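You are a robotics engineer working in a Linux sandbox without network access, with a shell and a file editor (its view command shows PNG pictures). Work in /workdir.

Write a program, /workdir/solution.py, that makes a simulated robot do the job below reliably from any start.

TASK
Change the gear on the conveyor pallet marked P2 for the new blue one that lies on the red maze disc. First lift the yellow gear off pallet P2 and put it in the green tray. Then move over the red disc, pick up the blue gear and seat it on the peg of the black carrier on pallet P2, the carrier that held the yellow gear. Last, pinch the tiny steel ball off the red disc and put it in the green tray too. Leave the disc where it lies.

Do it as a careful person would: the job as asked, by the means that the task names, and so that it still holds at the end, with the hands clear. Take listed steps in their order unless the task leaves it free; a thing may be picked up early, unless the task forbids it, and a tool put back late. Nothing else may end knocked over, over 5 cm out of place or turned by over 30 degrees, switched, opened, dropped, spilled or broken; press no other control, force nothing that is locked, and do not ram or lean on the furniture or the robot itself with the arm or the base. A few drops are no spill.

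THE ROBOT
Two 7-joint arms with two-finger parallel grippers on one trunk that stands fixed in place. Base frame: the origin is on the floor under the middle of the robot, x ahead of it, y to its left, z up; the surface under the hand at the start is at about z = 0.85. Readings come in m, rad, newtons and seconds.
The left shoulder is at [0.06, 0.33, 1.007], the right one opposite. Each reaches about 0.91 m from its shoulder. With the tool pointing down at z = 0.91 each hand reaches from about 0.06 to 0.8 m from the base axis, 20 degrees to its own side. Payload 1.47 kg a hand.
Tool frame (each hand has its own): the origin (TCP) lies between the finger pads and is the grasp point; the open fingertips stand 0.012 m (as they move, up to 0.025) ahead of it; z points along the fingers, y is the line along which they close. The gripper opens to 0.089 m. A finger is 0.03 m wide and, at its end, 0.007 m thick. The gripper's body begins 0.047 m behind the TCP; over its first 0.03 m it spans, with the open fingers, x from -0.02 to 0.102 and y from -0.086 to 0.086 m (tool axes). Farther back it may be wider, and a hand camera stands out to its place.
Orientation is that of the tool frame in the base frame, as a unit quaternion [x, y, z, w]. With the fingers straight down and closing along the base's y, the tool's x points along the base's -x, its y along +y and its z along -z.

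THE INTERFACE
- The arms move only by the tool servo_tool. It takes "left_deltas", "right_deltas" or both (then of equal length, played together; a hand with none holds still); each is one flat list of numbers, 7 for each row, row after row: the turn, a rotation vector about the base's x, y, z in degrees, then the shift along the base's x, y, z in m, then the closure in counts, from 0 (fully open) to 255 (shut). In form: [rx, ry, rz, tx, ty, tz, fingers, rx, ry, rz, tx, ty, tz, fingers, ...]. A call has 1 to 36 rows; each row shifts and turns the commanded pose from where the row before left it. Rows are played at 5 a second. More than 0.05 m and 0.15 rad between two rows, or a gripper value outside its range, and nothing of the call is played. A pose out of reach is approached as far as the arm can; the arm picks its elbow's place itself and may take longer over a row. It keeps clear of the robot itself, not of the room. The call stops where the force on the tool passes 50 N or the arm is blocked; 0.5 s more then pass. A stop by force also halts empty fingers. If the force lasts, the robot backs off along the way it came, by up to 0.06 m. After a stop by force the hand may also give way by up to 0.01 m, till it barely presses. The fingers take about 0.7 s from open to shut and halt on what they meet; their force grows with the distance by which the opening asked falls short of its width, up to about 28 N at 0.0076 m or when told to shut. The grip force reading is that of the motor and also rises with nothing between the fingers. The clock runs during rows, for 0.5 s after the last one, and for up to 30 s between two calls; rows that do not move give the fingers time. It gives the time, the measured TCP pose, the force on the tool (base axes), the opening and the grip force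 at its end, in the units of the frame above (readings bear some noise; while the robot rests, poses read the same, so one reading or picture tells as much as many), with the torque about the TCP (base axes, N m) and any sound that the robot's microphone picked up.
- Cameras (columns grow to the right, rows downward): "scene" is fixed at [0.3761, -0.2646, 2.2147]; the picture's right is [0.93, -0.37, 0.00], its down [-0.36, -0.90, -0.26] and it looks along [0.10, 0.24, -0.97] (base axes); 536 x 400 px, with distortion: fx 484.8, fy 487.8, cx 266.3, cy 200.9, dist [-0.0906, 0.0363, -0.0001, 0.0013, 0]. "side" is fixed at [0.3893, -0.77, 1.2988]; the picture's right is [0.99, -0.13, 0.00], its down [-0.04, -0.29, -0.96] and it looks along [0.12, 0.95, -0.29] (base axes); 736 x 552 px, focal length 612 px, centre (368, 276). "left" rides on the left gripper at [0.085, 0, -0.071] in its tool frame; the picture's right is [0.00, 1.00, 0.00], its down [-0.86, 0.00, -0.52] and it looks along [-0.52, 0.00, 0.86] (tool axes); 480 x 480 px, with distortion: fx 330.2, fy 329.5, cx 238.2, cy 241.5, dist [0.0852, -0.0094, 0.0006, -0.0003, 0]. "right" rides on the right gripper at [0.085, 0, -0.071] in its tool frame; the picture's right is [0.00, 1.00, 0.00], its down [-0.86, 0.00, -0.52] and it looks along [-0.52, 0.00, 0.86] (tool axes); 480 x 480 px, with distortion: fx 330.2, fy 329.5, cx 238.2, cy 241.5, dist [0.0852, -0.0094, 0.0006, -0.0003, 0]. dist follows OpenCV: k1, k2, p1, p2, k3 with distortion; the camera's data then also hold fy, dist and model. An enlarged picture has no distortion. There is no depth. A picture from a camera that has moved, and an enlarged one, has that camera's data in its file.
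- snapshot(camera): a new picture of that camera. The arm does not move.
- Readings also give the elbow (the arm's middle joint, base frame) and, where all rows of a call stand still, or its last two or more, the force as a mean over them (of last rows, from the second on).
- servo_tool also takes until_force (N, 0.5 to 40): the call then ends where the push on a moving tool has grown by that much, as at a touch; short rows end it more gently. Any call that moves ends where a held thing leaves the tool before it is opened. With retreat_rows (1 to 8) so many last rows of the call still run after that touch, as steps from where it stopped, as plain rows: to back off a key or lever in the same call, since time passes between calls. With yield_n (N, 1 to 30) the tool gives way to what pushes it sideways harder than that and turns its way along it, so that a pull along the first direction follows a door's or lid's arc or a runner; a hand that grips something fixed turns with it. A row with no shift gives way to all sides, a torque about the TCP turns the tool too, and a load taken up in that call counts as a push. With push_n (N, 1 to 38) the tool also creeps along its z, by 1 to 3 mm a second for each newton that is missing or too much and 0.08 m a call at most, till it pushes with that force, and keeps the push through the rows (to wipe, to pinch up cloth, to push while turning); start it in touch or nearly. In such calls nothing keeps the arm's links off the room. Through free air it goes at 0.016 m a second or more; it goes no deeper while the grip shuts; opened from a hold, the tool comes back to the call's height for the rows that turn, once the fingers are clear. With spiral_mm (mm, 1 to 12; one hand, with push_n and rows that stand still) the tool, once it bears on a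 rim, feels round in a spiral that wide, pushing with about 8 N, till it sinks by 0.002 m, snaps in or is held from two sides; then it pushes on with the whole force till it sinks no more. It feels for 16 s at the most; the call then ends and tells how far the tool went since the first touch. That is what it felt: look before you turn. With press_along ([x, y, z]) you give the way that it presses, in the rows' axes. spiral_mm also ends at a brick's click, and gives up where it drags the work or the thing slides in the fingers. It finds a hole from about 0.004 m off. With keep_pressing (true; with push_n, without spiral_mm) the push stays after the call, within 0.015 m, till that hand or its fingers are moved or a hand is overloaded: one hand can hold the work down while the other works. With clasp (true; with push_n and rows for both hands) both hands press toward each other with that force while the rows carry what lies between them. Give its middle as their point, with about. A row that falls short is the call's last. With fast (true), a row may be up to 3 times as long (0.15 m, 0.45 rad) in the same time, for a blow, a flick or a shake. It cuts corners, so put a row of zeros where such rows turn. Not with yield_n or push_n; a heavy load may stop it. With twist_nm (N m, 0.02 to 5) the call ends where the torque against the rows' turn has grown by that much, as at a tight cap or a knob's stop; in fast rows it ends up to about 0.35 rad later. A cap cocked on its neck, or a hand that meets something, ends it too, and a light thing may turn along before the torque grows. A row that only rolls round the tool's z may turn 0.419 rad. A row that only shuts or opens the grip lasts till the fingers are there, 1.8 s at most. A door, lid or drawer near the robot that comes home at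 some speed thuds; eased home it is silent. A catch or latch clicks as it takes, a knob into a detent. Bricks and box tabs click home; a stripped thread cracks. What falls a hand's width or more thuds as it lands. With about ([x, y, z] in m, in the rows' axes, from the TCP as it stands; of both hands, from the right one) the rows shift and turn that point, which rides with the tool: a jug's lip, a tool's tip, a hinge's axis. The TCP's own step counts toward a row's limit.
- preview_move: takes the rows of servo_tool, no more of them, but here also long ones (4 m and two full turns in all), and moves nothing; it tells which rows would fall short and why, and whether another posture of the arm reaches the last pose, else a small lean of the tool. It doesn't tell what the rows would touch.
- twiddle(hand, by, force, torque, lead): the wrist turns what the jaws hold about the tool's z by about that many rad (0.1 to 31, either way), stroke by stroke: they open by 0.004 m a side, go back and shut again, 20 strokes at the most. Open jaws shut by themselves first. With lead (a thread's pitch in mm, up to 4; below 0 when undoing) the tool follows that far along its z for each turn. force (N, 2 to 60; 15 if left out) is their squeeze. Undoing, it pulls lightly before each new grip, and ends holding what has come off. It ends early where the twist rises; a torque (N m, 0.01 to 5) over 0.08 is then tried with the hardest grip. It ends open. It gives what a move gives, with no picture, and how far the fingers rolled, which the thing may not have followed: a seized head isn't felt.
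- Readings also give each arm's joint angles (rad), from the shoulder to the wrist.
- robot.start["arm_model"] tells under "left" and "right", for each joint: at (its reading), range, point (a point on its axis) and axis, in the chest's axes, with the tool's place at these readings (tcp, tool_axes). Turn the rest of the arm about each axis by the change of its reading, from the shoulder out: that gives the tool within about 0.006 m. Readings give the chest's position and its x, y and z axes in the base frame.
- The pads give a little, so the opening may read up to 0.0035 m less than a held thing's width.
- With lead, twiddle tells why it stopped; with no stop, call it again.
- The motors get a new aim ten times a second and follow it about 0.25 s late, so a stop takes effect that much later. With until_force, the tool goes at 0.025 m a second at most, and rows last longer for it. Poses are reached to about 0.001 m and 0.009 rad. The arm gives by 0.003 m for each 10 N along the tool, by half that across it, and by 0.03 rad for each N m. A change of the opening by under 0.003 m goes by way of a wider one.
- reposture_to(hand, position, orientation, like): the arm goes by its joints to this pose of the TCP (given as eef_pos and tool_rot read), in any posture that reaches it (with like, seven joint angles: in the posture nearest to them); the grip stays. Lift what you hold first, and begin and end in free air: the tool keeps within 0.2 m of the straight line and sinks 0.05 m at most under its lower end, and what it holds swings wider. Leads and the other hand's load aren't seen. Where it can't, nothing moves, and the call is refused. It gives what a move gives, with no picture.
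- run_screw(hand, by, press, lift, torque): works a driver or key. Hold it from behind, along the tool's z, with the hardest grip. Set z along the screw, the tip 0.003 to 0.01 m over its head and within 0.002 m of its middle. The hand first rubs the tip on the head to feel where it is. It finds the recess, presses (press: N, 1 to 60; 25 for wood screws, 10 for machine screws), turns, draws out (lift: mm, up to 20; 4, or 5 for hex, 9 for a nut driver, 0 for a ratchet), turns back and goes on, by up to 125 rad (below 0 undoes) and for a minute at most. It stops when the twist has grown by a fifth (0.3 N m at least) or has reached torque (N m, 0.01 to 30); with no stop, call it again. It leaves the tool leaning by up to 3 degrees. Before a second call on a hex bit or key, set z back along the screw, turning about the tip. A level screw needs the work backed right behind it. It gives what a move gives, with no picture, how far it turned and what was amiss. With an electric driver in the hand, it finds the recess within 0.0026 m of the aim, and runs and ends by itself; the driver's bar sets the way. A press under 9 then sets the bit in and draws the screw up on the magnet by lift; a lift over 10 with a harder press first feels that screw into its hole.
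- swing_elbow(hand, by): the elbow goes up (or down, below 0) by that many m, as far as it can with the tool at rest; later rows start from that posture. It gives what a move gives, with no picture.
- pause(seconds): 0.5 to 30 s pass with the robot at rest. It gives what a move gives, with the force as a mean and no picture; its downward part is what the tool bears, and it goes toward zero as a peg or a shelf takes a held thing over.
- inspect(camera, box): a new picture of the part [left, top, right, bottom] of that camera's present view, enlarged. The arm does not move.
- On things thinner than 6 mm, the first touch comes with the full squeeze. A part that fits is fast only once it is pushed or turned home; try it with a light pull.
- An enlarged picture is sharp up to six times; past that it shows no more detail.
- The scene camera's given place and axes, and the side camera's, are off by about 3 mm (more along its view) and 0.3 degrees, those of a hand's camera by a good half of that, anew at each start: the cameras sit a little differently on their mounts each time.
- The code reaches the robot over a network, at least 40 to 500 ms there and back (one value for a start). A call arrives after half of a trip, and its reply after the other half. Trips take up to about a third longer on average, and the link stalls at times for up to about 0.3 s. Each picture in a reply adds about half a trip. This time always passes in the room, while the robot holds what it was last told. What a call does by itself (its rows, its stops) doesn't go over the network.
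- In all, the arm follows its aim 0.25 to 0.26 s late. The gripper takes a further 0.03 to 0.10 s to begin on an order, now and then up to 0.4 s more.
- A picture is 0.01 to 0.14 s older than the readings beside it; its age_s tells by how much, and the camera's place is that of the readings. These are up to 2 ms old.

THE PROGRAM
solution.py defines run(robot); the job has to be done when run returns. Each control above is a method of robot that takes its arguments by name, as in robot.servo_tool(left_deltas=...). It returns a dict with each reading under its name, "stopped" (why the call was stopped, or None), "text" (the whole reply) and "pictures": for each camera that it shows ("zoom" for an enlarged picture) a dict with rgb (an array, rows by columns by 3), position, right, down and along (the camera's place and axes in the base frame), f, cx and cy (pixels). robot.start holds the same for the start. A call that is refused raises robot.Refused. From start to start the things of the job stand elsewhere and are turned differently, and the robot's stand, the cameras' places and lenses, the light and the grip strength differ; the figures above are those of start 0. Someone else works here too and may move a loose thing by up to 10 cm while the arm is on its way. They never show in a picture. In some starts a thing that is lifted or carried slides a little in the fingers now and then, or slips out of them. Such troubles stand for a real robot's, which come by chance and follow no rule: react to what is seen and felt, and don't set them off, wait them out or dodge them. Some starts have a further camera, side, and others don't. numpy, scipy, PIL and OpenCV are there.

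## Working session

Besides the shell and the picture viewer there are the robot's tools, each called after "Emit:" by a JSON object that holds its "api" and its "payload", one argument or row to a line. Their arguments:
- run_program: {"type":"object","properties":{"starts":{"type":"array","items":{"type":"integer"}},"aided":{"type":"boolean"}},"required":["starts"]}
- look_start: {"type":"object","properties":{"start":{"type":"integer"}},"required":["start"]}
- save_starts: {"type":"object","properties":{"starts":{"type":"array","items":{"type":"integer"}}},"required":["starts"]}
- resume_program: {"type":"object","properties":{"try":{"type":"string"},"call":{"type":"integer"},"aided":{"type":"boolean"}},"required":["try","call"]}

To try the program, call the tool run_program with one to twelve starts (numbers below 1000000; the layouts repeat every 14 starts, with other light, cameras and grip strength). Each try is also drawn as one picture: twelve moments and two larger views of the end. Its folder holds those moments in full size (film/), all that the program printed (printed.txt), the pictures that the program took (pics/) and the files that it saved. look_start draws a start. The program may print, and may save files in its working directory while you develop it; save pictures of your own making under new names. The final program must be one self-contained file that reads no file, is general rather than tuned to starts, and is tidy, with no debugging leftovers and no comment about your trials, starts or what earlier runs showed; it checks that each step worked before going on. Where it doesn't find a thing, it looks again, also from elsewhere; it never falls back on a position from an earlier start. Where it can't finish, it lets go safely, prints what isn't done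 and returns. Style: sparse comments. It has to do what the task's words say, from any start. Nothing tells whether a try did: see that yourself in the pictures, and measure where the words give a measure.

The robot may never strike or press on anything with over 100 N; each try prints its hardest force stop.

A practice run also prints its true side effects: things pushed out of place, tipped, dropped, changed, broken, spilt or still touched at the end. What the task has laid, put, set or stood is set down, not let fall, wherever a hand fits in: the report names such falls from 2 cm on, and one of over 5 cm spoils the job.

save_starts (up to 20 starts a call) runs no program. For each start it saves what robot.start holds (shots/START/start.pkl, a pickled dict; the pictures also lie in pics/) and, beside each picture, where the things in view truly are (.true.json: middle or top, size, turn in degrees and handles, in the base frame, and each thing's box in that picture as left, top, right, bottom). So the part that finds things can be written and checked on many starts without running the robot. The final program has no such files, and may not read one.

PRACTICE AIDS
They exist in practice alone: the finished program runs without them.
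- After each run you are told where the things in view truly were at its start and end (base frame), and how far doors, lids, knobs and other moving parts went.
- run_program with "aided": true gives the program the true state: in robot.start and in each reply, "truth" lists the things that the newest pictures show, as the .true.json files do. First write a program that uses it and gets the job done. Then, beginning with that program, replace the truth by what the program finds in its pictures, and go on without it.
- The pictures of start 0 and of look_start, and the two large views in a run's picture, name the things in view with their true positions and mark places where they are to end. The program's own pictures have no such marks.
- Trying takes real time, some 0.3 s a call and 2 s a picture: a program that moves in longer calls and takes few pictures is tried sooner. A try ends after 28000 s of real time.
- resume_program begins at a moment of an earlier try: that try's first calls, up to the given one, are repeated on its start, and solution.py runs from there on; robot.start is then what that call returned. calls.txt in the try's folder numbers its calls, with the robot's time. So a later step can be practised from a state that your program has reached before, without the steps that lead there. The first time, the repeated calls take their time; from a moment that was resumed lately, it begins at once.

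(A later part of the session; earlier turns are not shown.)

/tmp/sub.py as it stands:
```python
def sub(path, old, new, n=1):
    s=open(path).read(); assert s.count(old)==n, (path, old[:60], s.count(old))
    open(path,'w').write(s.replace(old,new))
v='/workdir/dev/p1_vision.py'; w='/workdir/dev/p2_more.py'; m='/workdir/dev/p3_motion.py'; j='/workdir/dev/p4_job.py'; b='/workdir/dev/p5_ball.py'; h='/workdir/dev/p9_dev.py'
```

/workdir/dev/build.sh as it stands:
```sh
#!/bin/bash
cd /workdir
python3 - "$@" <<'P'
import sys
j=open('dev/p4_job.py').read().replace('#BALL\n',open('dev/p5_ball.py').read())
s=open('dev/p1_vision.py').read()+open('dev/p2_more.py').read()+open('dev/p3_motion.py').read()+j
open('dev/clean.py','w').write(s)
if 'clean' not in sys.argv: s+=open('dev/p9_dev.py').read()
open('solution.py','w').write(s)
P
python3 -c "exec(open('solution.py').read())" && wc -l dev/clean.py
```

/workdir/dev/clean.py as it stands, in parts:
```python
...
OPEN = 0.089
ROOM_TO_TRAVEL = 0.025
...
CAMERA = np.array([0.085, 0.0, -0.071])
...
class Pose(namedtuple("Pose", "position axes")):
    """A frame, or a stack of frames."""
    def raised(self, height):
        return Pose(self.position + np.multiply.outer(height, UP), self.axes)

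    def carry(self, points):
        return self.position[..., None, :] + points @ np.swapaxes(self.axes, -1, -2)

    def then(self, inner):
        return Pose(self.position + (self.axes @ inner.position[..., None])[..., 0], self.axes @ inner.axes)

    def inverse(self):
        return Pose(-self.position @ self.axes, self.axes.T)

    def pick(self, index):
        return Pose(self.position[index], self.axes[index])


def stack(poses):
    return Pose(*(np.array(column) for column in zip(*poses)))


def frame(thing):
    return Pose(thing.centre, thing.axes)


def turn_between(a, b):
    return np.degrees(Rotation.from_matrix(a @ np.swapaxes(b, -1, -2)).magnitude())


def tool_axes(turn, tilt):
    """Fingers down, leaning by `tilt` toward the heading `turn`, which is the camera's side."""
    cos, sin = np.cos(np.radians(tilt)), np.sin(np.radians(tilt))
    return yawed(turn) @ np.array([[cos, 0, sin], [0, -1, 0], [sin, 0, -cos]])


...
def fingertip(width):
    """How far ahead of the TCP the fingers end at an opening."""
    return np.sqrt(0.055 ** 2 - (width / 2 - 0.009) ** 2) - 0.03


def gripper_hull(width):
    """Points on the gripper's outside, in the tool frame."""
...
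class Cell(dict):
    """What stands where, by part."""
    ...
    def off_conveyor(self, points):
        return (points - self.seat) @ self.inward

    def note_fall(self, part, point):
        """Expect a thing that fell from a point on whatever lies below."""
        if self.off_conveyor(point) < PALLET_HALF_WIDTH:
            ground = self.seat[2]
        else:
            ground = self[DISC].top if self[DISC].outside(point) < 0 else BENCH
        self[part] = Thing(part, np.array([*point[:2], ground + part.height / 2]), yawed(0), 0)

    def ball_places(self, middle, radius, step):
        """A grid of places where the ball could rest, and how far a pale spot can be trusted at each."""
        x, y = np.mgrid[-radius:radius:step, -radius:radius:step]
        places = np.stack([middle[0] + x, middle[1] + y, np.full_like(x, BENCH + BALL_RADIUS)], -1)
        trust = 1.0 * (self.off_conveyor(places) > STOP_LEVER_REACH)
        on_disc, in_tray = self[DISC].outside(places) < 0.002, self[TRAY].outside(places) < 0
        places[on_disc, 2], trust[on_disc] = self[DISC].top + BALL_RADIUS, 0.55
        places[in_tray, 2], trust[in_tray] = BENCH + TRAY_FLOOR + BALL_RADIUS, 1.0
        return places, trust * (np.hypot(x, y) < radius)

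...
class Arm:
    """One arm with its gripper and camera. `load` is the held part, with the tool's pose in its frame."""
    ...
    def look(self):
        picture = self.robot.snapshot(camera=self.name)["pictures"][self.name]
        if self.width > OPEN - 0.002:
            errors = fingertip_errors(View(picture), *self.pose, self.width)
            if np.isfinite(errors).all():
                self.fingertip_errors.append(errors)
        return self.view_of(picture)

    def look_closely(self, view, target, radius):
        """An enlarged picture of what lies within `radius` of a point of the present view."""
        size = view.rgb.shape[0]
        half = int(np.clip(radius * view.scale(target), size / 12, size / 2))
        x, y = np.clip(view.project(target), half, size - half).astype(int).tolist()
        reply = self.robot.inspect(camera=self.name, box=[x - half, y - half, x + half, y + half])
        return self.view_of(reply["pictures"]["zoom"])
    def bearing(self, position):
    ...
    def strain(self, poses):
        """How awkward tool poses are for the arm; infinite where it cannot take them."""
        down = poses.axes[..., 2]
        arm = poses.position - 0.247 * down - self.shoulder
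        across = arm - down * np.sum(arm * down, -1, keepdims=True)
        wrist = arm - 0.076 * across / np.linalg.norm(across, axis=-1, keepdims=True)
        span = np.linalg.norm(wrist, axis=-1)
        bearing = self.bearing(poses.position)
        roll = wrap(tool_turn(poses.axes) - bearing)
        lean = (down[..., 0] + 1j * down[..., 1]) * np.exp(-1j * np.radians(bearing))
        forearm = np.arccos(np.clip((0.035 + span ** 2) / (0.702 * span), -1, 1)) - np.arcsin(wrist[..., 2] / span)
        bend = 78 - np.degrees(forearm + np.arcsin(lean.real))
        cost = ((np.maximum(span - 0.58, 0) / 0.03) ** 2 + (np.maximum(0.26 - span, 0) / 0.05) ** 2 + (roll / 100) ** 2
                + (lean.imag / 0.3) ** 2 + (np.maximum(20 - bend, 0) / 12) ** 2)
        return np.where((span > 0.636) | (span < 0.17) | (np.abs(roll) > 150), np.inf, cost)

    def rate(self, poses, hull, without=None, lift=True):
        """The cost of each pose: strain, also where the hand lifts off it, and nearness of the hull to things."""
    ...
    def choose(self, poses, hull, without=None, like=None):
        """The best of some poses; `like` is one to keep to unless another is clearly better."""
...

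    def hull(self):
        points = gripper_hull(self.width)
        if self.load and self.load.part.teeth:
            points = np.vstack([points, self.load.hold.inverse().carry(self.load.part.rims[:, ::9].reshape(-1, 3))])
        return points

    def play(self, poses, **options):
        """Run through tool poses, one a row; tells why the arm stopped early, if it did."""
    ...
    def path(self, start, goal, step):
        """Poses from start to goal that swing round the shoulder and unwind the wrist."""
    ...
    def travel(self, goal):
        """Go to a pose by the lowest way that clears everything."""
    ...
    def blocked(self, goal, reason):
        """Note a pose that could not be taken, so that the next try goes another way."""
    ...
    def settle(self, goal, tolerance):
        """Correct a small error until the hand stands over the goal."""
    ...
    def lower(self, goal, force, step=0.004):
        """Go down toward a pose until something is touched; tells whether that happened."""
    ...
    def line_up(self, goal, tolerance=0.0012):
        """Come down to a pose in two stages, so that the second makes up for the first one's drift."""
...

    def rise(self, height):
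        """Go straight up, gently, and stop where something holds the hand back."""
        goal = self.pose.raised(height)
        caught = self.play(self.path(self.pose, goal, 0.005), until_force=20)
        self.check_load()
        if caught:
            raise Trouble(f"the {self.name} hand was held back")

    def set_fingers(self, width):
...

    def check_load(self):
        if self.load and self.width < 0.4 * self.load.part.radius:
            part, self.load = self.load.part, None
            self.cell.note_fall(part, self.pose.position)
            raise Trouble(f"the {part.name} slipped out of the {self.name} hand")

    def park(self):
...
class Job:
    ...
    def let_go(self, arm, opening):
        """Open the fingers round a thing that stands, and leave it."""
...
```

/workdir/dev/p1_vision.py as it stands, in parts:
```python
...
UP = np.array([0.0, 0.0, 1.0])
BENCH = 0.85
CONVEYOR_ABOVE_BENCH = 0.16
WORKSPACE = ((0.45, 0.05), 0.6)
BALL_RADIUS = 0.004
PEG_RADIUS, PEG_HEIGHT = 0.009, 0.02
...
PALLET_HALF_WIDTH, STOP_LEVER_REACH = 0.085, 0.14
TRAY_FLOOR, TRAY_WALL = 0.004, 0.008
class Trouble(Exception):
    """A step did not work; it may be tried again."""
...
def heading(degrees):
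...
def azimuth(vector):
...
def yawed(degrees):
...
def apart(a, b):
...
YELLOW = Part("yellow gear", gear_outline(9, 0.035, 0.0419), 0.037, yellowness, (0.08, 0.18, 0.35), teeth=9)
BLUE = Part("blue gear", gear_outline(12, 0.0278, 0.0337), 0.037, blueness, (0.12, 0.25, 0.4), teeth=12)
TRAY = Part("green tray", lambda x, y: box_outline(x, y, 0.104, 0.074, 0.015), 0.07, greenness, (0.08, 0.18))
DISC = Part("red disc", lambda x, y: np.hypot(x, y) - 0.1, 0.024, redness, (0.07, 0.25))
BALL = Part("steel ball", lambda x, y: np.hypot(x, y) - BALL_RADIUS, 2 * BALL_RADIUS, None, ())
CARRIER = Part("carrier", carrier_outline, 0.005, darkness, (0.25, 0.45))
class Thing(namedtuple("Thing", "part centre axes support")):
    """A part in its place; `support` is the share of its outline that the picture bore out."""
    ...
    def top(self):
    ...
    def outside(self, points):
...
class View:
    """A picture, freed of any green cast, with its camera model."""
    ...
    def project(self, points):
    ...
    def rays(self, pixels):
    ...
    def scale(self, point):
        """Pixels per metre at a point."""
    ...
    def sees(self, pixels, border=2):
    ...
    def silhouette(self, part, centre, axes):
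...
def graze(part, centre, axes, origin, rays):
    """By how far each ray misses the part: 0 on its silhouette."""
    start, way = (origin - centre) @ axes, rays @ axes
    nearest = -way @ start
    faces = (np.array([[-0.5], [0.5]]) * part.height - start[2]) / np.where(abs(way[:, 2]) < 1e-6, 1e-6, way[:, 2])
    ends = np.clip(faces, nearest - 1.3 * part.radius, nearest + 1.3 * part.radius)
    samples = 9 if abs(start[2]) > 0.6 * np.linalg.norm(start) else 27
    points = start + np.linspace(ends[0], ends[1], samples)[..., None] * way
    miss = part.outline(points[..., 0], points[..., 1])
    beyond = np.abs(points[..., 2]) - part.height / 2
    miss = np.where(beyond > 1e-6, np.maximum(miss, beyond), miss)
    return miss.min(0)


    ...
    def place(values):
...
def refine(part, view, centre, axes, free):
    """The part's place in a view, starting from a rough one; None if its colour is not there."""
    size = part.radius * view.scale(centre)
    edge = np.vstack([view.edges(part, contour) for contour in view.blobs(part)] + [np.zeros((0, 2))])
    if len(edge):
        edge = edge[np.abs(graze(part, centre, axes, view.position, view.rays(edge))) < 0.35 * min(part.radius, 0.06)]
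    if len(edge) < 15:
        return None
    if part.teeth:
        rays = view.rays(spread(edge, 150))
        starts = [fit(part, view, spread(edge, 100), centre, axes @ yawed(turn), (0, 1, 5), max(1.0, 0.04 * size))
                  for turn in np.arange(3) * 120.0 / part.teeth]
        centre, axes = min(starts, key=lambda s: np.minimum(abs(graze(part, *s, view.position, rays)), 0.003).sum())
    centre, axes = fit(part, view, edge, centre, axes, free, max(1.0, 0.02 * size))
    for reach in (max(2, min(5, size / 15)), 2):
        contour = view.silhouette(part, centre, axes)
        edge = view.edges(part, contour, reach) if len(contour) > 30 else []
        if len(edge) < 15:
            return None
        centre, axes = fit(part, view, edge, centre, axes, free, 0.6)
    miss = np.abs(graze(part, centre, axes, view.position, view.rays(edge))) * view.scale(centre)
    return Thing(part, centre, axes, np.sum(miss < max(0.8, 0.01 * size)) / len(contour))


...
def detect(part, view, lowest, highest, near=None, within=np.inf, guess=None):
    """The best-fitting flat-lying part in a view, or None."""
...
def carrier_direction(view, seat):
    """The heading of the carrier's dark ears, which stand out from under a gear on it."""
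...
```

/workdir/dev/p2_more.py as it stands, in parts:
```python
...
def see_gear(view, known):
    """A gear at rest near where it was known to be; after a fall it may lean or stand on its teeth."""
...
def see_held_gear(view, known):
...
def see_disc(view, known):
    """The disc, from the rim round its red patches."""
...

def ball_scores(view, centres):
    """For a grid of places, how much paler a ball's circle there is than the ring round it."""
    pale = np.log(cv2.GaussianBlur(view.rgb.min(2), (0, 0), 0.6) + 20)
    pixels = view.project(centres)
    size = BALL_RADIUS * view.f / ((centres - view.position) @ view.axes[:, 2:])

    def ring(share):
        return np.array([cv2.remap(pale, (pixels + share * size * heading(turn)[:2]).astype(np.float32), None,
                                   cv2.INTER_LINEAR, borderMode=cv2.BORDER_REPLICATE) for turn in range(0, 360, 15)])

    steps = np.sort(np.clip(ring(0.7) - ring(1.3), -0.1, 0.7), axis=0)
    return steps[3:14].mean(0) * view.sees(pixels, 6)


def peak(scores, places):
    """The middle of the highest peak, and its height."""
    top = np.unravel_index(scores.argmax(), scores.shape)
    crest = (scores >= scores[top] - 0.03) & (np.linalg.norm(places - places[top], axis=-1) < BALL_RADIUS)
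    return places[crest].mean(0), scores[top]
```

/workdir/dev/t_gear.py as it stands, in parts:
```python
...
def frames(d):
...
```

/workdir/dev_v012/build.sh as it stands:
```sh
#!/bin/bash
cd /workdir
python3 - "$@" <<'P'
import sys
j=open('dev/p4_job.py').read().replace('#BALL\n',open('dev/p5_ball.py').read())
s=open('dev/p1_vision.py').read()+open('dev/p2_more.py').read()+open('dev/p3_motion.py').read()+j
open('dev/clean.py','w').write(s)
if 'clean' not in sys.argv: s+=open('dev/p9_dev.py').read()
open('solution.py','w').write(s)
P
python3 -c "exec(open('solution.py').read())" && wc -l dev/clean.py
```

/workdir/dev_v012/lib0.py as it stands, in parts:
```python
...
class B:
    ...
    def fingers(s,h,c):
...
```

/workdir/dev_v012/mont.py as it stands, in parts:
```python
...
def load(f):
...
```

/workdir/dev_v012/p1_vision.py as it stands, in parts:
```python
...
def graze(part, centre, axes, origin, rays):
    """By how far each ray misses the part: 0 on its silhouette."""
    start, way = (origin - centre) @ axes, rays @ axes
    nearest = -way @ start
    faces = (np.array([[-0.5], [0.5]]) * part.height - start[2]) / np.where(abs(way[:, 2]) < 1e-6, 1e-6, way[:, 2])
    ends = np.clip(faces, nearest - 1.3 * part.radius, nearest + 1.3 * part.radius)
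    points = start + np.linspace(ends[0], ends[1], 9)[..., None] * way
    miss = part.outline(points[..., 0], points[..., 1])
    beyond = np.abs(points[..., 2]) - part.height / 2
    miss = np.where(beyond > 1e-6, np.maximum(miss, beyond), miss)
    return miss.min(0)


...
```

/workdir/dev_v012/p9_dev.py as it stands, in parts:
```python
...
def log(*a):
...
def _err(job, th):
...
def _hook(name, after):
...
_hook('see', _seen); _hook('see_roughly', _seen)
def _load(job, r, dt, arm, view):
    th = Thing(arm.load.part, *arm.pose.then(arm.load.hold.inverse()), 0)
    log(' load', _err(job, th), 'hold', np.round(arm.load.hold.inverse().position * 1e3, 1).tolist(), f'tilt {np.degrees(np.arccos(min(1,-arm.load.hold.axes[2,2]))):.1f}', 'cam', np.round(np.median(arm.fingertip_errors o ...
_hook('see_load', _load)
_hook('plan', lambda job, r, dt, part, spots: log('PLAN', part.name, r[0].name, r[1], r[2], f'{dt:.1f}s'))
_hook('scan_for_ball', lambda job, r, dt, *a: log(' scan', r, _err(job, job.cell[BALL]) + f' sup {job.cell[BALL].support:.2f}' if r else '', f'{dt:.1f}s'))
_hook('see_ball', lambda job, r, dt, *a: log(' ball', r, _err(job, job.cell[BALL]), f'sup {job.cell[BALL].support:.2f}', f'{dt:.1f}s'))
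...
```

```bash
cd /workdir && python3 - <<'P'
exec(open('/tmp/sub.py').read())
sub(v,'''    miss = np.abs(graze(part, centre, axes, view.position, view.rays(edge))) * view.scale(centre)
    return Thing(part, centre, axes, np.sum(miss < max(0.8, 0.01 * size)) / len(contour))
''','''    contour = view.silhouette(part, centre, axes).astype(np.float32)
    if len(contour) < 30:
        return None
    miss = np.abs([cv2.pointPolygonTest(contour, point, True) for point in edge.tolist()])
    return Thing(part, centre, axes, np.sum(miss < max(0.9, 0.011 * size)) / len(contour))
''')
P
dev/build.sh && python3 dev/t_gear.py tilted runs/012_start4 runs/012_start20 | awk 'NR<5||(NR>7&&NR<10)'; python3 dev/t_gear.py flat runs/012_start{13,14,15,16,17,18,19,21,22}; cat > /tmp/t1.py <<'P'
import sys; sys.path.insert(0,'/workdir/dev')
from t_gear import *
for d in ('runs/012_start4','runs/012_start20'):
  for f,a,v,T in frames(d):
    t=T['9-tooth gear']; c=np.array(t['centre'])
    if t['tilt']>3 and np.linalg.norm(c-v.position)<.3 and v.sees(v.project(c),40):
        g=detect(YELLOW,v,BENCH+.015,BENCH+.22,c,.25,Thing(YELLOW,c,yawed(0),0)); print(g and round(g.support,2),end=' ')
  print()
P
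python3 /tmp/t1.py
```

```text
1212 dev/clean.py
uns/012_start4/p10.pkl y tilt 90 yaw -8.0 -> err [22.4 -3.3 37.7] lean 0 dir 0 sup 0.17 3.5s
uns/012_start4/p12.pkl y tilt 90 yaw -8.0 -> err [0.5 0.3 0.4] lean 90 dir 82 sup 0.90 3.6s
uns/012_start4/p15.pkl y tilt 90 yaw -8.0 -> err [-0.2  0.2  0.1] lean 90 dir 82 sup 0.99 4.4s
uns/012_start4/p16.pkl y tilt 90 yaw -8.0 -> err [-0.2  0.4  0.3] lean 90 dir 82 sup 0.90 4.0s
ns/012_start20/p08.pkl y tilt 22 yaw 43.0 -> err [ 0.5 -0.4 -0.5] lean 21 dir 106 sup 0.97 3.8s
ns/012_start20/p10.pkl y tilt 22 yaw 43.0 -> err [ 0.4 -0.6  1.7] lean 21 dir 105 sup 0.97 3.7s
ns/012_start13/p11.pkl b tilt 0 yaw -90.0 -> err [-1.  -0.9  0.2] lean 0 dir 0 sup 0.69 0.6s
0.17 0.13 0.12 0.12 0.14 0.12 0.13 0.12 0.12 0.12 0.12 0.13 0.12 0.14 0.12 0.1 0.13 0.12 0.12 0.13 0.11 
0.34 0.33 0.3 0.34 0.35 0.31 0.36 0.32 0.33 0.36 0.3 0.3 0.36 0.3 0.32 0.35 0.31 0.32 0.35 0.32 
```

```bash
cd /workdir && python3 - <<'P'
exec(open('/tmp/sub.py').read())
sub(v,'''    samples = 9 if abs(start[2]) > 0.6 * np.linalg.norm(start) else 27
    points = start + np.linspace(ends[0], ends[1], samples)[..., None] * way
''','''    points = start + np.linspace(ends[0], ends[1], 9)[..., None] * way
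''')
s=open(w).read(); a=s.index('def ball_scores'); e=s.index('def peak')
s=s[:a]+'''def ball_scores(view, centres):
    """For a grid of places, how much a ball's circle there stands out, by being pale and by having a round outline."""
    pixels, turns = view.project(centres), np.arange(0, 360, 15)
    size = BALL_RADIUS * view.f / ((centres - view.position) @ view.axes[:, 2:])

    def ring(image, share):
        circles = [(pixels + share * size * heading(turn)[:2]).astype(np.float32) for turn in turns]
        return np.array([cv2.remap(image, circle, None, cv2.INTER_LINEAR, borderMode=cv2.BORDER_REPLICATE)
                         for circle in circles])

    pale = np.log(cv2.GaussianBlur(view.rgb.min(2), (0, 0), 0.6) + 20)
    contrast = np.sort(np.clip(ring(pale, 0.7) - ring(pale, 1.3), -0.1, 0.7), axis=0)[3:14].mean(0)

    shades = np.log(cv2.GaussianBlur(view.rgb, (0, 0), max(0.7, 0.08 * size.mean())) + 20)
    slope = (np.gradient(shades, axis=1) + 1j * np.gradient(shades, axis=0)) * size.mean()
    grain = (slope ** 2).mean(2) / ((np.abs(slope) ** 2).mean(2) + 0.15 ** 2)
    grain = np.dstack([grain.real, grain.imag]).astype(np.float32)
    radial = heading_table(2 * turns)
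    outline, wider = (np.einsum("tijk,tk->ij", ring(grain, share), radial) / len(turns) for share in (0.97, 1.35))
    return (contrast + outline - 0.7 * np.maximum(wider, 0)) * view.sees(pixels, 6)


'''.replace('heading_table(2 * turns)','np.array([heading(2 * turn)[:2] for turn in turns])')+s[e:]
s=s.replace('scores[top] - 0.03','0.92 * scores[top]')
open(w,'w').write(s)

sub(m,'''    def carry(self, points):''','''    def backed(self, distance):
        """A tool pose moved upward in the plane between its fingers."""
        way = UP - self.axes[:, 1] * self.axes[2, 1]
        return Pose(self.position + distance * way / np.linalg.norm(way), self.axes)

    def carry(self, points):''')
sub(m,'''        trust = 1.0 * (self.off_conveyor(places) > STOP_LEVER_REACH)
        on_disc, in_tray = self[DISC].outside(places) < 0.002, self[TRAY].outside(places) < 0
''','''        off_disc, off_tray = self[DISC].outside(places), self[TRAY].outside(places)
        trust = 1.0 * (self.off_conveyor(places) > STOP_LEVER_REACH) * (np.minimum(off_disc, off_tray) > 0.008)
        on_disc, in_tray = off_disc < 0.002, off_tray < -TRAY_WALL
''')
sub(m,'''        return np.where((span > 0.636) | (span < 0.17) | (np.abs(roll) > 150), np.inf, cost)''',
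'''        return np.where((span > 0.636) | (span < 0.17) | (np.abs(roll) > 150) | (down[..., 2] > -0.54), np.inf, cost)''')
sub(m,'''        if self.load and self.load.part.teeth:''','''        if self.load:''')
P
cat > dev/p4_job.py <<'P'


# ---------------------------------------------------------------- holding things

Load = namedtuple("Load", "part hold")
OTHER_FACE = Pose(np.zeros(3), np.diag([1.0, -1.0, -1.0]))
STEEPEST_FLAT_HOLD = 55


def opening(part):
    return min(OPEN, 2 * part.radius + (0.016 if part.teeth else 0.014))


def fingertip_hull(width):
    """The hull of a gripper whose fingertips may touch what lies under them."""
    return np.minimum(gripper_hull(width), [1, 1, fingertip(width) - 0.013])


def grip_hull(part):
    return gripper_hull(opening(part)) if part.teeth else fingertip_hull(opening(part))


def grip_tilts(part):
    return (0, 12, 22, 30, 38, 48, 60, 75, 90) if part.teeth else (0,)


def holds(part, tilt):
    """Tool poses in a part's frame; on a gear, those in which the pads bear squarely on its teeth."""
    tip = fingertip(2 * part.radius)
    if part is BALL:
        return stack([Pose(UP * (tip - BALL_RADIUS), tool_axes(turn, 0)) for turn in range(0, 360, 10)])
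    cos, sin = np.cos(np.radians(tilt)), np.sin(np.radians(tilt))
    height = 0.01 + tip * cos + 0.015 * sin - part.height / 2
    off_palm = max(0, part.radius * sin + (part.height / 2 - height) * cos - 0.04)
    pitch = 360 / part.teeth
    turns = np.arange(0, 360, pitch / 2) if part.teeth % 2 else np.arange(pitch / 2, 360, pitch)
    poses = [Pose(UP * height - off_palm * axes[:, 2], axes) for axes in (tool_axes(turn + 90, tilt) for turn in turns)]
    return stack(poses + [OTHER_FACE.then(pose) for pose in poses])


def hold_on(thing, tool):
    """The load that a thing makes in a tool, with the face toward the hand's camera as its top."""
    hold = frame(thing).inverse().then(tool)
    return Load(thing.part, hold if hold.axes[2, 0] > hold.axes[2, 2] else OTHER_FACE.then(hold))


def placings(load, spots):
    """Tool poses that have a load at one of the spots, turned any way: flat, or leaning so that it settles flat."""
    part, hold = load
    tilt = np.arccos(np.clip(-hold.axes[2, 2], -1, 1))
    if tilt > np.radians(STEEPEST_FLAT_HOLD):
        axes = Rotation.from_rotvec(np.cross(UP, hold.axes[:, 2]) / np.sin(tilt) * (tilt - np.radians(45))).as_matrix()
        hold = Pose(UP * (Thing(part, 0, axes, 0).half_height - part.height / 2), axes).then(hold)
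    if not len(spots):
        raise Trouble(f"there is no room for the {part.name}")
    return stack([Pose(spot, yawed(turn)) for spot in spots for turn in range(0, 360, 10)]).then(hold)


def alike(a, b):
    return np.linalg.norm(a.position - b.position) < 0.008 and turn_between(a.axes, b.axes) < 6


# ---------------------------------------------------------------- the job

ATTEMPTS = 8


class Job:
    def __init__(self, robot):
        self.robot, self.cell = robot, Cell()
        readings = dict(robot.start)
        self.arms = [Arm(robot, name, readings, self.cell) for name in ("left", "right")]
        self.placed, self.false_balls = set(), []

    def call_on(self, arm):
        """Clear the way for one arm, or for none."""
        for other in self.arms:
            if other is not arm:
                other.park()
        return arm

    # ---- finding

    def overview(self, parts):
        """Get rough places from the fixed cameras, with the arms out of the way; tells whether all were found."""
        self.call_on(None)
        for camera in ("scene", "side"):
            if parts and camera in self.robot.start["pictures"]:
                view = View(self.robot.snapshot(camera=camera)["pictures"][camera])
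                parts = [part for part in parts if not self.see_roughly(part, view)]
        return not parts

    def see_roughly(self, part, view):
        def at_level(level):
            return detect(part, view, level + part.height / 2, level + part.height / 2, *WORKSPACE)

        if part.teeth and CARRIER in self.cell:
            thing = at_level(self.cell.seat[2])
            if thing is None or self.cell.off_conveyor(thing.centre) > STOP_LEVER_REACH:
                thing = at_level(BENCH + 0.01)
        else:
            thing = at_level(BENCH + {YELLOW: CONVEYOR_ABOVE_BENCH, BLUE: DISC.height}.get(part, 0))
        if thing:
            self.cell[part] = thing
        return bool(thing)

    def viewpoint(self, arms, target, distance, like=None):
        """An arm and a pose from which its camera sees a target clear of the fingers and what they hold."""
        options = []
        for arm in arms:
            off_axis = np.radians(12 if arm.load else 27)
            aim = CAMERA + distance * np.array([-np.sin(off_axis), 0, np.cos(off_axis)])
            turns, tilts = np.mgrid[-90:91:15, 4:45:8].reshape(2, -1)
            axes = np.array([tool_axes(arm.bearing(target) + turn, tilt) for turn, tilt in zip(turns, tilts)])
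            if like is None:
                cost = ((tilts - np.degrees(off_axis)) / 15) ** 2
            else:
                axes = np.vstack([axes, [like]])
                cost = turn_between(axes, like) / 10
            poses = Pose(target - axes @ aim, axes)
            cost += arm.rate(poses, arm.hull(), lift=False) + 2 * arm.parked
            options.append((cost.min(), arm, poses.pick(cost.argmin())))
        cost, arm, pose = min(options, key=lambda option: option[0])
        if not np.isfinite(cost):
            raise Trouble("no hand can get a view of the place")
        return arm, pose

    def look_at(self, target, distance, arms=None, like=None):
        arm, pose = self.viewpoint(arms or self.arms, target, distance, like)
        self.call_on(arm).travel(pose)
        if not arm.load:
            arm.set_fingers(OPEN)
        return arm, arm.look()

    def see(self, part, view):
        """Update a part's place from a hand's picture; tells whether it is there."""
        known = self.cell[part]
        if part.teeth:
            thing = see_gear(view, known)
        elif part is DISC:
            thing = see_disc(view, known)
        else:
            thing = detect(part, view, known.centre[2], known.centre[2], known.centre, 0.25, known)
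        if thing is None or thing.support < (0.5 if part.teeth else 0.2):
            return False
        self.cell[part] = thing
        return True

    def find(self, part):
        """Look at a part from close by, searching for it if it is not where it was."""
        distance = 0.14 + 1.9 * part.radius
        for search in (lambda: part in self.cell, lambda: self.overview([part]), lambda: self.sweep(part)):
            if search():
                view = self.look_at(self.cell[part].centre, distance)[1]
                if self.see(part, view):
                    return view
        raise Trouble(f"the {part.name} is not to be seen")

    def sweep(self, part):
        """Search the bench and the conveyor's near side with the hands' cameras."""
        return any(self.see_roughly(part, self.look_at(np.array([x, y, BENCH + 0.08]), 0.42)[1])
                   for x, y in ((0.55, -0.1), (0.5, 0.2), (0.45, 0.45), (0.35, 0.05), (0.4, -0.35)))

    def find_with(self, arm, part, distance, like=None):
        """Look for the tray or the carrier past what the hand holds."""
        for farther in (0, 0.05, 0.12):
            view = self.look_at(self.cell[part].centre, distance + farther, [arm], like)[1]
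            self.see_load(arm, view)
            if self.see(part, view):
                return
        raise Trouble(f"the {part.name} is not to be seen")

    def see_load(self, arm, view):
        """Measure how a gear lies in the fingers; it may have slid."""
        gear = arm.load.part.teeth and see_held_gear(view, arm.held())
        if gear:
            arm.load = hold_on(gear, arm.pose)

    def check_tray(self, arm, view):
        """Make sure from right above that the tray still stands where it was measured from farther off."""
        known = self.cell[TRAY]
        if self.see(TRAY, view) and apart(self.cell[TRAY].centre, known.centre) < 0.01:
            self.cell[TRAY] = known
        else:
            self.find_with(arm, TRAY, 0.34)

    def see_ball(self, arm, view, radius, least):
        """Update the ball's place from an enlarged picture of where it should be; tells whether it is there."""
        known = self.cell[BALL].centre
        places, trust = self.cell.ball_places(known, radius, 0.0004)
        centre, score = peak(ball_scores(arm.look_closely(view, known, radius + 0.015), places) * trust, places)
        if score > least:
            self.cell[BALL] = Thing(BALL, centre, yawed(0), score)
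        return score > least

    def scan_for_ball(self, middle):
        """Look at an area from several sides: glare and screws under the disc's cover do not agree between them."""
        places, trust = self.cell.ball_places(middle, 0.11, 0.0007)
        for miss in self.false_balls:
            trust[np.linalg.norm(places - miss, axis=-1) < 0.006] *= 0.8
        arm, scores = self.viewpoint(self.arms, middle, 0.24)[0], []
        for turn, tilt in ((0, 27), (-70, 8), (0, 4), (70, 8), (35, 20), (-35, 36)):
            view = self.look_at(middle, 0.24, [arm], tool_axes(arm.bearing(middle) + turn, tilt))[1]
            scores.append(cv2.dilate(ball_scores(arm.look_closely(view, middle, 0.115), places), np.ones((5, 5))))
            if len(scores) > 2:
                centre, score = peak(np.sort(scores, axis=0)[-2:].mean(0) * trust, places)
                if score > 0.5:
                    break
        return Thing(BALL, centre, yawed(0), score)

    def find_ball(self):
        """Look where the ball was last; else search the disc, the tray and the bench, nearest first."""
        if BALL in self.cell and self.see_ball(*self.look_at(self.cell[BALL].centre, 0.22), 0.03, 0.42):
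            return
        self.find(DISC)
        disc, tray = self.cell[DISC], self.cell[TRAY]
        last = self.cell.pop(BALL, disc).centre
        areas = [disc.centre + UP * DISC.height / 2, tray.centre - UP * TRAY.height / 2]
        areas += [spot for spot in self.cell.on_bench(np.arange(-0.45, 0.61, 0.15), (0.05, -0.08)) if abs(spot[1]) < 0.55]
        found = []
        for area in sorted(areas, key=lambda area: apart(area, last)):
            found.append(self.scan_for_ball(area))
            if found[-1].support > 0.4:
                break
        ball = max(found, key=lambda ball: ball.support)
        if ball.support < 0.28:
            raise Trouble("the steel ball is not to be seen")
        self.cell[BALL] = ball

    # ---- planning

    def tray_spots(self, part, alongs, acrosses):
        z = TRAY_FLOOR + (part.height - TRAY.height) / 2
        return frame(self.cell[TRAY]).carry(np.array([[x, y, z] for x in alongs for y in acrosses]))

    def goals(self, part):
        """Where a part's middle may end."""
        if part is BLUE:
            return [self.cell.seat + UP * BLUE.height / 2]
        if part is YELLOW:
            return self.tray_spots(YELLOW, np.linspace(-0.036, 0.036, 9), (-0.01, 0, 0.01))
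        return [spot for spot in self.tray_spots(BALL, np.arange(-0.07, 0.071, 0.005), (-0.024, -0.012, 0, 0.012, 0.024))
                if apart(spot, self.cell[YELLOW].centre) > YELLOW.radius + 0.018]

    def resting_places(self, part):
        """Free places on the bench, in line with the disc."""
        spots = self.cell.on_bench(np.arange(-0.3, 0.31, 0.04), (0, -0.04))
        return [spot + UP * part.height / 2 for spot in spots
                if all(thing.outside(spot) > part.radius + 0.015 for other, thing in self.cell.items() if other is not part)]

    def plan(self, part):
        """The arm and tilt with which to take a part, and a place on the bench if it has to change hands or grip."""
        ways = [(arm, tilt) for arm in self.arms for tilt in grip_tilts(part)]
        hull, grips = grip_hull(part), {tilt: holds(part, tilt) for tilt in grip_tilts(part)}

        def taking(place):
            return np.array([arm.rate(place.then(grips[tilt]), hull, part).min() + ((tilt - 22) / 25) ** 2
                             for arm, tilt in ways])

        def leaving(spots, wanted):
            return np.array([arm.rate(placings(Load(part, grips[tilt].pick(0)), spots), hull, part).min() if want else np.inf
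                             for (arm, tilt), want in zip(ways, wanted)])

        first = taking(frame(self.cell[part]))
        last = leaving(self.goals(part), [tilt < STEEPEST_FLAT_HOLD for _, tilt in ways])
        options = [(first + last, 0.0, None)]
        if (first + last).min() > 8:
            options += [(first + leaving([spot], np.isfinite(first)), 4 + (taking(Pose(spot, yawed(0))) + last).min(), spot)
                        for spot in self.resting_places(part)]
        costs, rest, spot = min(options, key=lambda option: option[0].min() + option[1])
        return (*ways[costs.argmin()], spot) if np.isfinite(costs.min() + rest) else None

    # ---- handling

    def home_in(self, arm, aim, height):
        """Hover over the pose that `aim` gives, until a picture from there bears it out."""
        goal = aim(None, None)
        for _ in range(5):
            arm.travel(goal.backed(height))
            goal, before = aim(arm.look(), goal), goal
            if alike(goal, before):
                return goal
        raise Trouble("the goal does not stay put")

    def take_gear(self, arm, part, tilt):
        def aim(view, like):
            if view and not self.see(part, view):
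                raise arm.blocked(like, f"does not see the {part.name} under it")
            return arm.choose(frame(self.cell[part]).then(holds(part, tilt)), grip_hull(part), part, like)

        above = self.cell[part].half_height + 0.0155
        self.call_on(arm).set_fingers(OPEN)
        grasp = self.home_in(arm, aim, above + 0.021)
        arm.line_up(grasp.backed(above), 0.003)
        grasp, before = aim(arm.look(), grasp), grasp
        if not alike(grasp, before):
            raise Trouble(f"the {part.name} has moved")
        arm.set_fingers(opening(part))
        arm.settle(grasp.backed(above), 0.0012)
        if arm.lower(grasp, 6) and arm.pose.position[2] > grasp.position[2] + 0.005:
            raise arm.blocked(grasp, f"came down on the {part.name}")
        arm.set_fingers(0)
        if abs(arm.width - 1.9 * part.radius) > 0.008:
            raise arm.blocked(grasp, f"missed the {part.name}")
        arm.load = hold_on(self.cell.pop(part), arm.pose)
        arm.rise(PEG_HEIGHT + 0.01)

    def take_ball(self, arm):
        def doubt(pinch, reason):
            self.false_balls.append(self.cell.pop(BALL).centre)
            return arm.blocked(pinch, reason)

        def aim(view, like):
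            if view and not self.see_ball(arm, view, 0.007, 0.28):
                raise doubt(like, "does not see the steel ball under it")
            return arm.choose(frame(self.cell[BALL]).then(holds(BALL, 0)), grip_hull(BALL), BALL, like)

        self.call_on(arm).set_fingers(opening(BALL))
        pinch = self.home_in(arm, aim, 0.035)
        arm.line_up(pinch.raised(0.014), 0.0012)
        if not arm.lower(pinch.raised(-0.01), 3, 0.002) or arm.pose.position[2] > pinch.position[2] + 0.006:
            raise arm.blocked(pinch, "did not come down beside the steel ball")
        arm.set_fingers(0)
        if abs(arm.width - 2 * BALL_RADIUS) > BALL_RADIUS:
            raise doubt(pinch, "missed the steel ball")
        del self.cell[BALL]
        arm.load = Load(BALL, holds(BALL, 0).pick(0))
        arm.rise(0.015)

    def draw_from_wall(self, part):
        """Slide a gear to the tray's middle, where the fingers fit round it, with a fingertip in its bore."""
        gear = self.cell[part]
        shift = (self.cell[TRAY].centre - gear.centre) * [1, 1, 0]
        bore = gear.centre + gear.axes[:, 2] * (part.height / 2 - 0.004)
        axes = np.array([tool_axes(azimuth(shift) + side + turn, 25) for side in (-90, 90) for turn in (-30, -15, 0, 15, 30)])
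        poses, hull = Pose(bore - axes @ [-0.013, 0, fingertip(0)], axes), gripper_hull(0)
        arm = min(self.arms, key=lambda arm: arm.rate(poses, hull, part).min())
        touch = arm.choose(poses, hull, part)
        self.call_on(arm).set_fingers(0)
        arm.travel(touch.raised(0.05))
        arm.line_up(touch.raised(0.012))
        if not arm.lower(touch.raised(-0.012), 3, 0.002):
            raise arm.blocked(touch, f"did not meet the {part.name}")
        arm.play(arm.path(arm.pose, Pose(arm.pose.position + shift, touch.axes), 0.004), until_force=12)
        arm.rise(0.04)

    def hover_with_load(self, arm, spots, height, over_tray=False):
        def aim(view, like):
            if view:
                self.see_load(arm, view)
                if over_tray:
                    self.check_tray(arm, view)
            return arm.choose(placings(arm.load, spots()), grip_hull(arm.load.part), like=like)

        return self.home_in(arm, aim, height)

    def set_down(self, arm, spots, in_tray=False):
        goal = self.hover_with_load(arm, spots, TRAY.height + 0.022 if in_tray else 0.04, in_tray)
        arm.line_up(goal.raised(0.015), 0.003)
        if not arm.lower(goal.raised(-0.015), 3.5, 0.0025) or arm.pose.position[2] > goal.position[2] + 0.014:
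            raise arm.blocked(goal, f"could not set the {arm.load.part.name} down")
        arm.let_go(opening(arm.load.part))

    def seat(self, arm):
        def seated():
            return arm.pose.position[2] < goal.position[2] + PEG_HEIGHT / 2

        for _ in range(2):
            like = arm.choose(placings(arm.load, self.goals(BLUE)), grip_hull(BLUE)).axes
            self.find_with(arm, CARRIER, 0.21, like)
            goal = self.hover_with_load(arm, lambda: self.goals(BLUE), PEG_HEIGHT + ROOM_TO_TRAVEL + 0.003)
            arm.line_up(goal.raised(PEG_HEIGHT + 0.005), 0.0009)
            if arm.lower(goal.raised(-0.01), 6, 0.003) and not seated():
                arm.feel_for_hole()
            if seated():
                return arm.let_go(opening(BLUE))
            arm.rise(0.02)
        raise arm.blocked(goal, "does not get the blue gear onto the peg")

    def move(self, part):
        """Bring a part from wherever it lies to its place, and look at it there."""
        for _ in range(5):
            if part is BALL:
                self.find_ball()
            else:
                self.find(part)
            if part in self.placed and self.in_place(part):
                return
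            self.placed.discard(part)
            plan = self.plan(part)
            if plan is None and part.teeth and self.in_tray(part):
                self.draw_from_wall(part)
                continue
            if plan is None:
                raise Trouble(f"no hand can bring the {part.name} to its place")
            arm, tilt, rest = plan
            if part is BALL:
                self.take_ball(arm)
            else:
                self.take_gear(arm, part, tilt)
            if rest is not None:
                self.set_down(arm, lambda: [rest])
                continue
            if part is BLUE:
                self.seat(arm)
            else:
                self.set_down(arm, lambda: self.goals(part), in_tray=True)
            self.placed.add(part)
        raise Trouble(f"the {part.name} does not come to rest in its place")

    # ---- checking

    def in_tray(self, part):
        tray, centre = self.cell[TRAY], self.cell[part].centre
        return tray.outside(centre) < -TRAY_WALL and centre[2] < tray.top - 0.015

    def in_place(self, part):
        thing, seat = self.cell[part], self.cell.seat
        if part is BLUE:
            return apart(thing.centre, seat) < 0.008 and abs(thing.foot - seat[2]) < 0.008 and thing.lean < 6
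        return self.in_tray(part) and thing.lean < 6

    # ---- the steps

    def survey(self):
        self.overview([YELLOW, BLUE, TRAY, DISC])
        self.find(TRAY)
        view = self.find(YELLOW)
        seat = self.cell[YELLOW].centre - UP * YELLOW.height / 2
        self.cell[CARRIER] = Thing(CARRIER, seat - UP * CARRIER.height / 2, yawed(carrier_direction(view, seat)), 0)
        for part in (DISC, BLUE):
            if part not in self.cell:
                self.find(part)

    def fit_blue(self):
        if BLUE not in self.placed:
            self.find(DISC)
        self.move(BLUE)

    def finish(self):
        """Clear the hands, and look once more at whatever no longer seems to be where it was left."""
        left = dict(self.cell)
        self.overview([YELLOW, BLUE])
        for part in (YELLOW, BLUE):
            if apart(self.cell[part].centre, left[part].centre) > 0.04:
                self.move(part)
        self.call_on(None)

    def free_hands(self):
        for arm in self.arms:
            if arm.load:
                self.set_down(arm, lambda: self.resting_places(arm.load.part))
            else:
                arm.set_fingers(min(OPEN, arm.width + 0.016))

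    def withdraw(self):
        self.free_hands()
        self.call_on(None)

    def do(self, step):
        """Carry out a step, trying again after setbacks; tells whether it worked."""
        for attempt in range(ATTEMPTS):
            try:
                if attempt:
                    self.free_hands()
                step()
                return True
            except (Trouble, self.robot.Refused) as trouble:
                print(f"Setback: {trouble}")
        return False


def run(robot):
    job = Job(robot)
    steps = [("find the gears, the tray and the disc", job.survey),
             ("put the yellow gear in the tray", lambda: job.move(YELLOW)),
             ("seat the blue gear on the peg", job.fit_blue),
             ("put the steel ball in the tray", lambda: job.move(BALL)),
             ("check the result with the hands clear", job.finish)]
    for index, (_, step) in enumerate(steps):
        if not job.do(step):
            job.do(job.withdraw)
            print("Not done:", "; ".join(name for name, _ in steps[index:]))
            return
P
: > dev/p5_ball.py
python3 - <<'P'
exec(open('/tmp/sub.py').read())
sub(m,'''    def note_fall(self''','''    def on_bench(self, alongs, outs):
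        """Points on the bench, so far from the disc along the conveyor and away from it."""
        middle = self[DISC].centre * [1, 1, 0] + UP * BENCH
        left = np.cross(self.inward, UP)
        return [middle + along * left + out * self.inward for along in alongs for out in outs]

    def note_fall(self''')
sub(m,'''    def hull(self):
        points = gripper_hull(self.width)
        if self.load:
            points = np.vstack([points, self.load.hold.inverse().carry(self.load.part.rims[:, ::9].reshape(-1, 3))])
        return points
''','''    def held(self):
        return Thing(self.load.part, *self.pose.then(self.load.hold.inverse()), 0)

    def hull(self):
        points = gripper_hull(self.width)
        if self.load:
            points = np.vstack([points, self.load.hold.inverse().carry(self.load.part.rims[:, ::9].reshape(-1, 3))])
        return points
''')
sub(m,'''    def rise(self, height):''','''    def feel_for_hole(self):
        self.play([self.pose] * 3, push_n=8, spiral_mm=6, press_along=[0, 0, -1])
        self.check_load()

    def rise(self, height):''')
sub(m,'''    def check_load(self):''','''    def let_go(self, width):
        """Open the fingers round a thing that stands, and leave it."""
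        thing, self.load = self.held(), None
        self.cell[thing.part] = thing
        self.set_fingers(width)
        self.rise(thing.part.height)

    def check_load(self):''')
sub(h,'''_hook('plan', lambda job, r, dt, part, spots: log('PLAN', part.name, r[0].name, r[1], r[2], f'{dt:.1f}s'))''','''_hook('plan', lambda job, r, dt, part: log('PLAN', part.name, r and (r[0].name, r[1], r[2]), f'{dt:.1f}s'))''')
sub(h,'''log(' scan', r, _err(job, job.cell[BALL]) + f' sup {job.cell[BALL].support:.2f}' if r else '', f'{dt:.1f}s'))''','''log(' scan', _err(job, r), f'sup {r.support:.2f}', f'{dt:.1f}s'))''')
sub(h,'''def _load(job, r, dt, arm, view):
''','''def _load(job, r, dt, arm, view):
    if arm.load.part is BALL: return
''')
P
dev/build.sh; cat dev/t_plan.py
```

```text
1276 dev/clean.py
import sys,pickle,json,glob,time
exec(open('dev/clean.py').read())
class R: pass
for s in map(int,sys.argv[1:]):
    d=pickle.load(open(f'shots/{s}/start.pkl','rb')); T={}
    for f in glob.glob(f'shots/{s}/pics/*.true.json'):
        for t in json.load(open(f))['things']: T[t['name']]=t
    r=R(); r.start=d; job=Job(r); c=job.cell
    y=np.array(T['9-tooth gear']['centre']); b=np.array(T['12-tooth gear']['centre'])
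    c[YELLOW]=Thing(YELLOW,y,yawed(-73),1); c[BLUE]=Thing(BLUE,b,yawed(-90),1); c[DISC]=Thing(DISC,b+[-.02,0,-.03],yawed(0),1)
    c[TRAY]=Thing(TRAY,np.array(T['good tray']['top'][:2]+[.885]),yawed(T['good tray']['yaw']),1); c[CARRIER]=Thing(CARRIER,y-UP*.021,yawed(90),1)
    def show(part,spots):
        t0=time.time(); arm,tilt,rest=job.plan(part,spots); hull=gripper_hull(gear_opening(part)); H=gear_holds(part,tilt)
        P=frame(c[part]).then(H); g=arm.choose(P,hull,part); Q=placings(H.pick(0),spots if rest is None else [rest]); p=arm.choose(Q,hull,part)
        print(s,part.name,arm.name,tilt,'pick az %.0f cost %.1f gap %.1f'%(tool_turn(g.axes),arm.rate(P,hull,part).min(),1e3*c.clearance(g.carry(hull),part)),'place',p.position.round(3),'az %.0f cost %.1f gap %.1f'%(tool_turn(p.axes),arm.rate(Q,hull,part).min(),1e3*c.clearance(p.carry(hull),part)),'' if rest is None else 'RELAY',f'{time.time()-t0:.1f}s')
        c[part]=Thing(part,*p.then(H.pick(0).inverse()),1)
        return rest
    while show(YELLOW,job.tray_spots()) is not None: pass
    while show(BLUE,job.seat_spots()) is not None: pass
```

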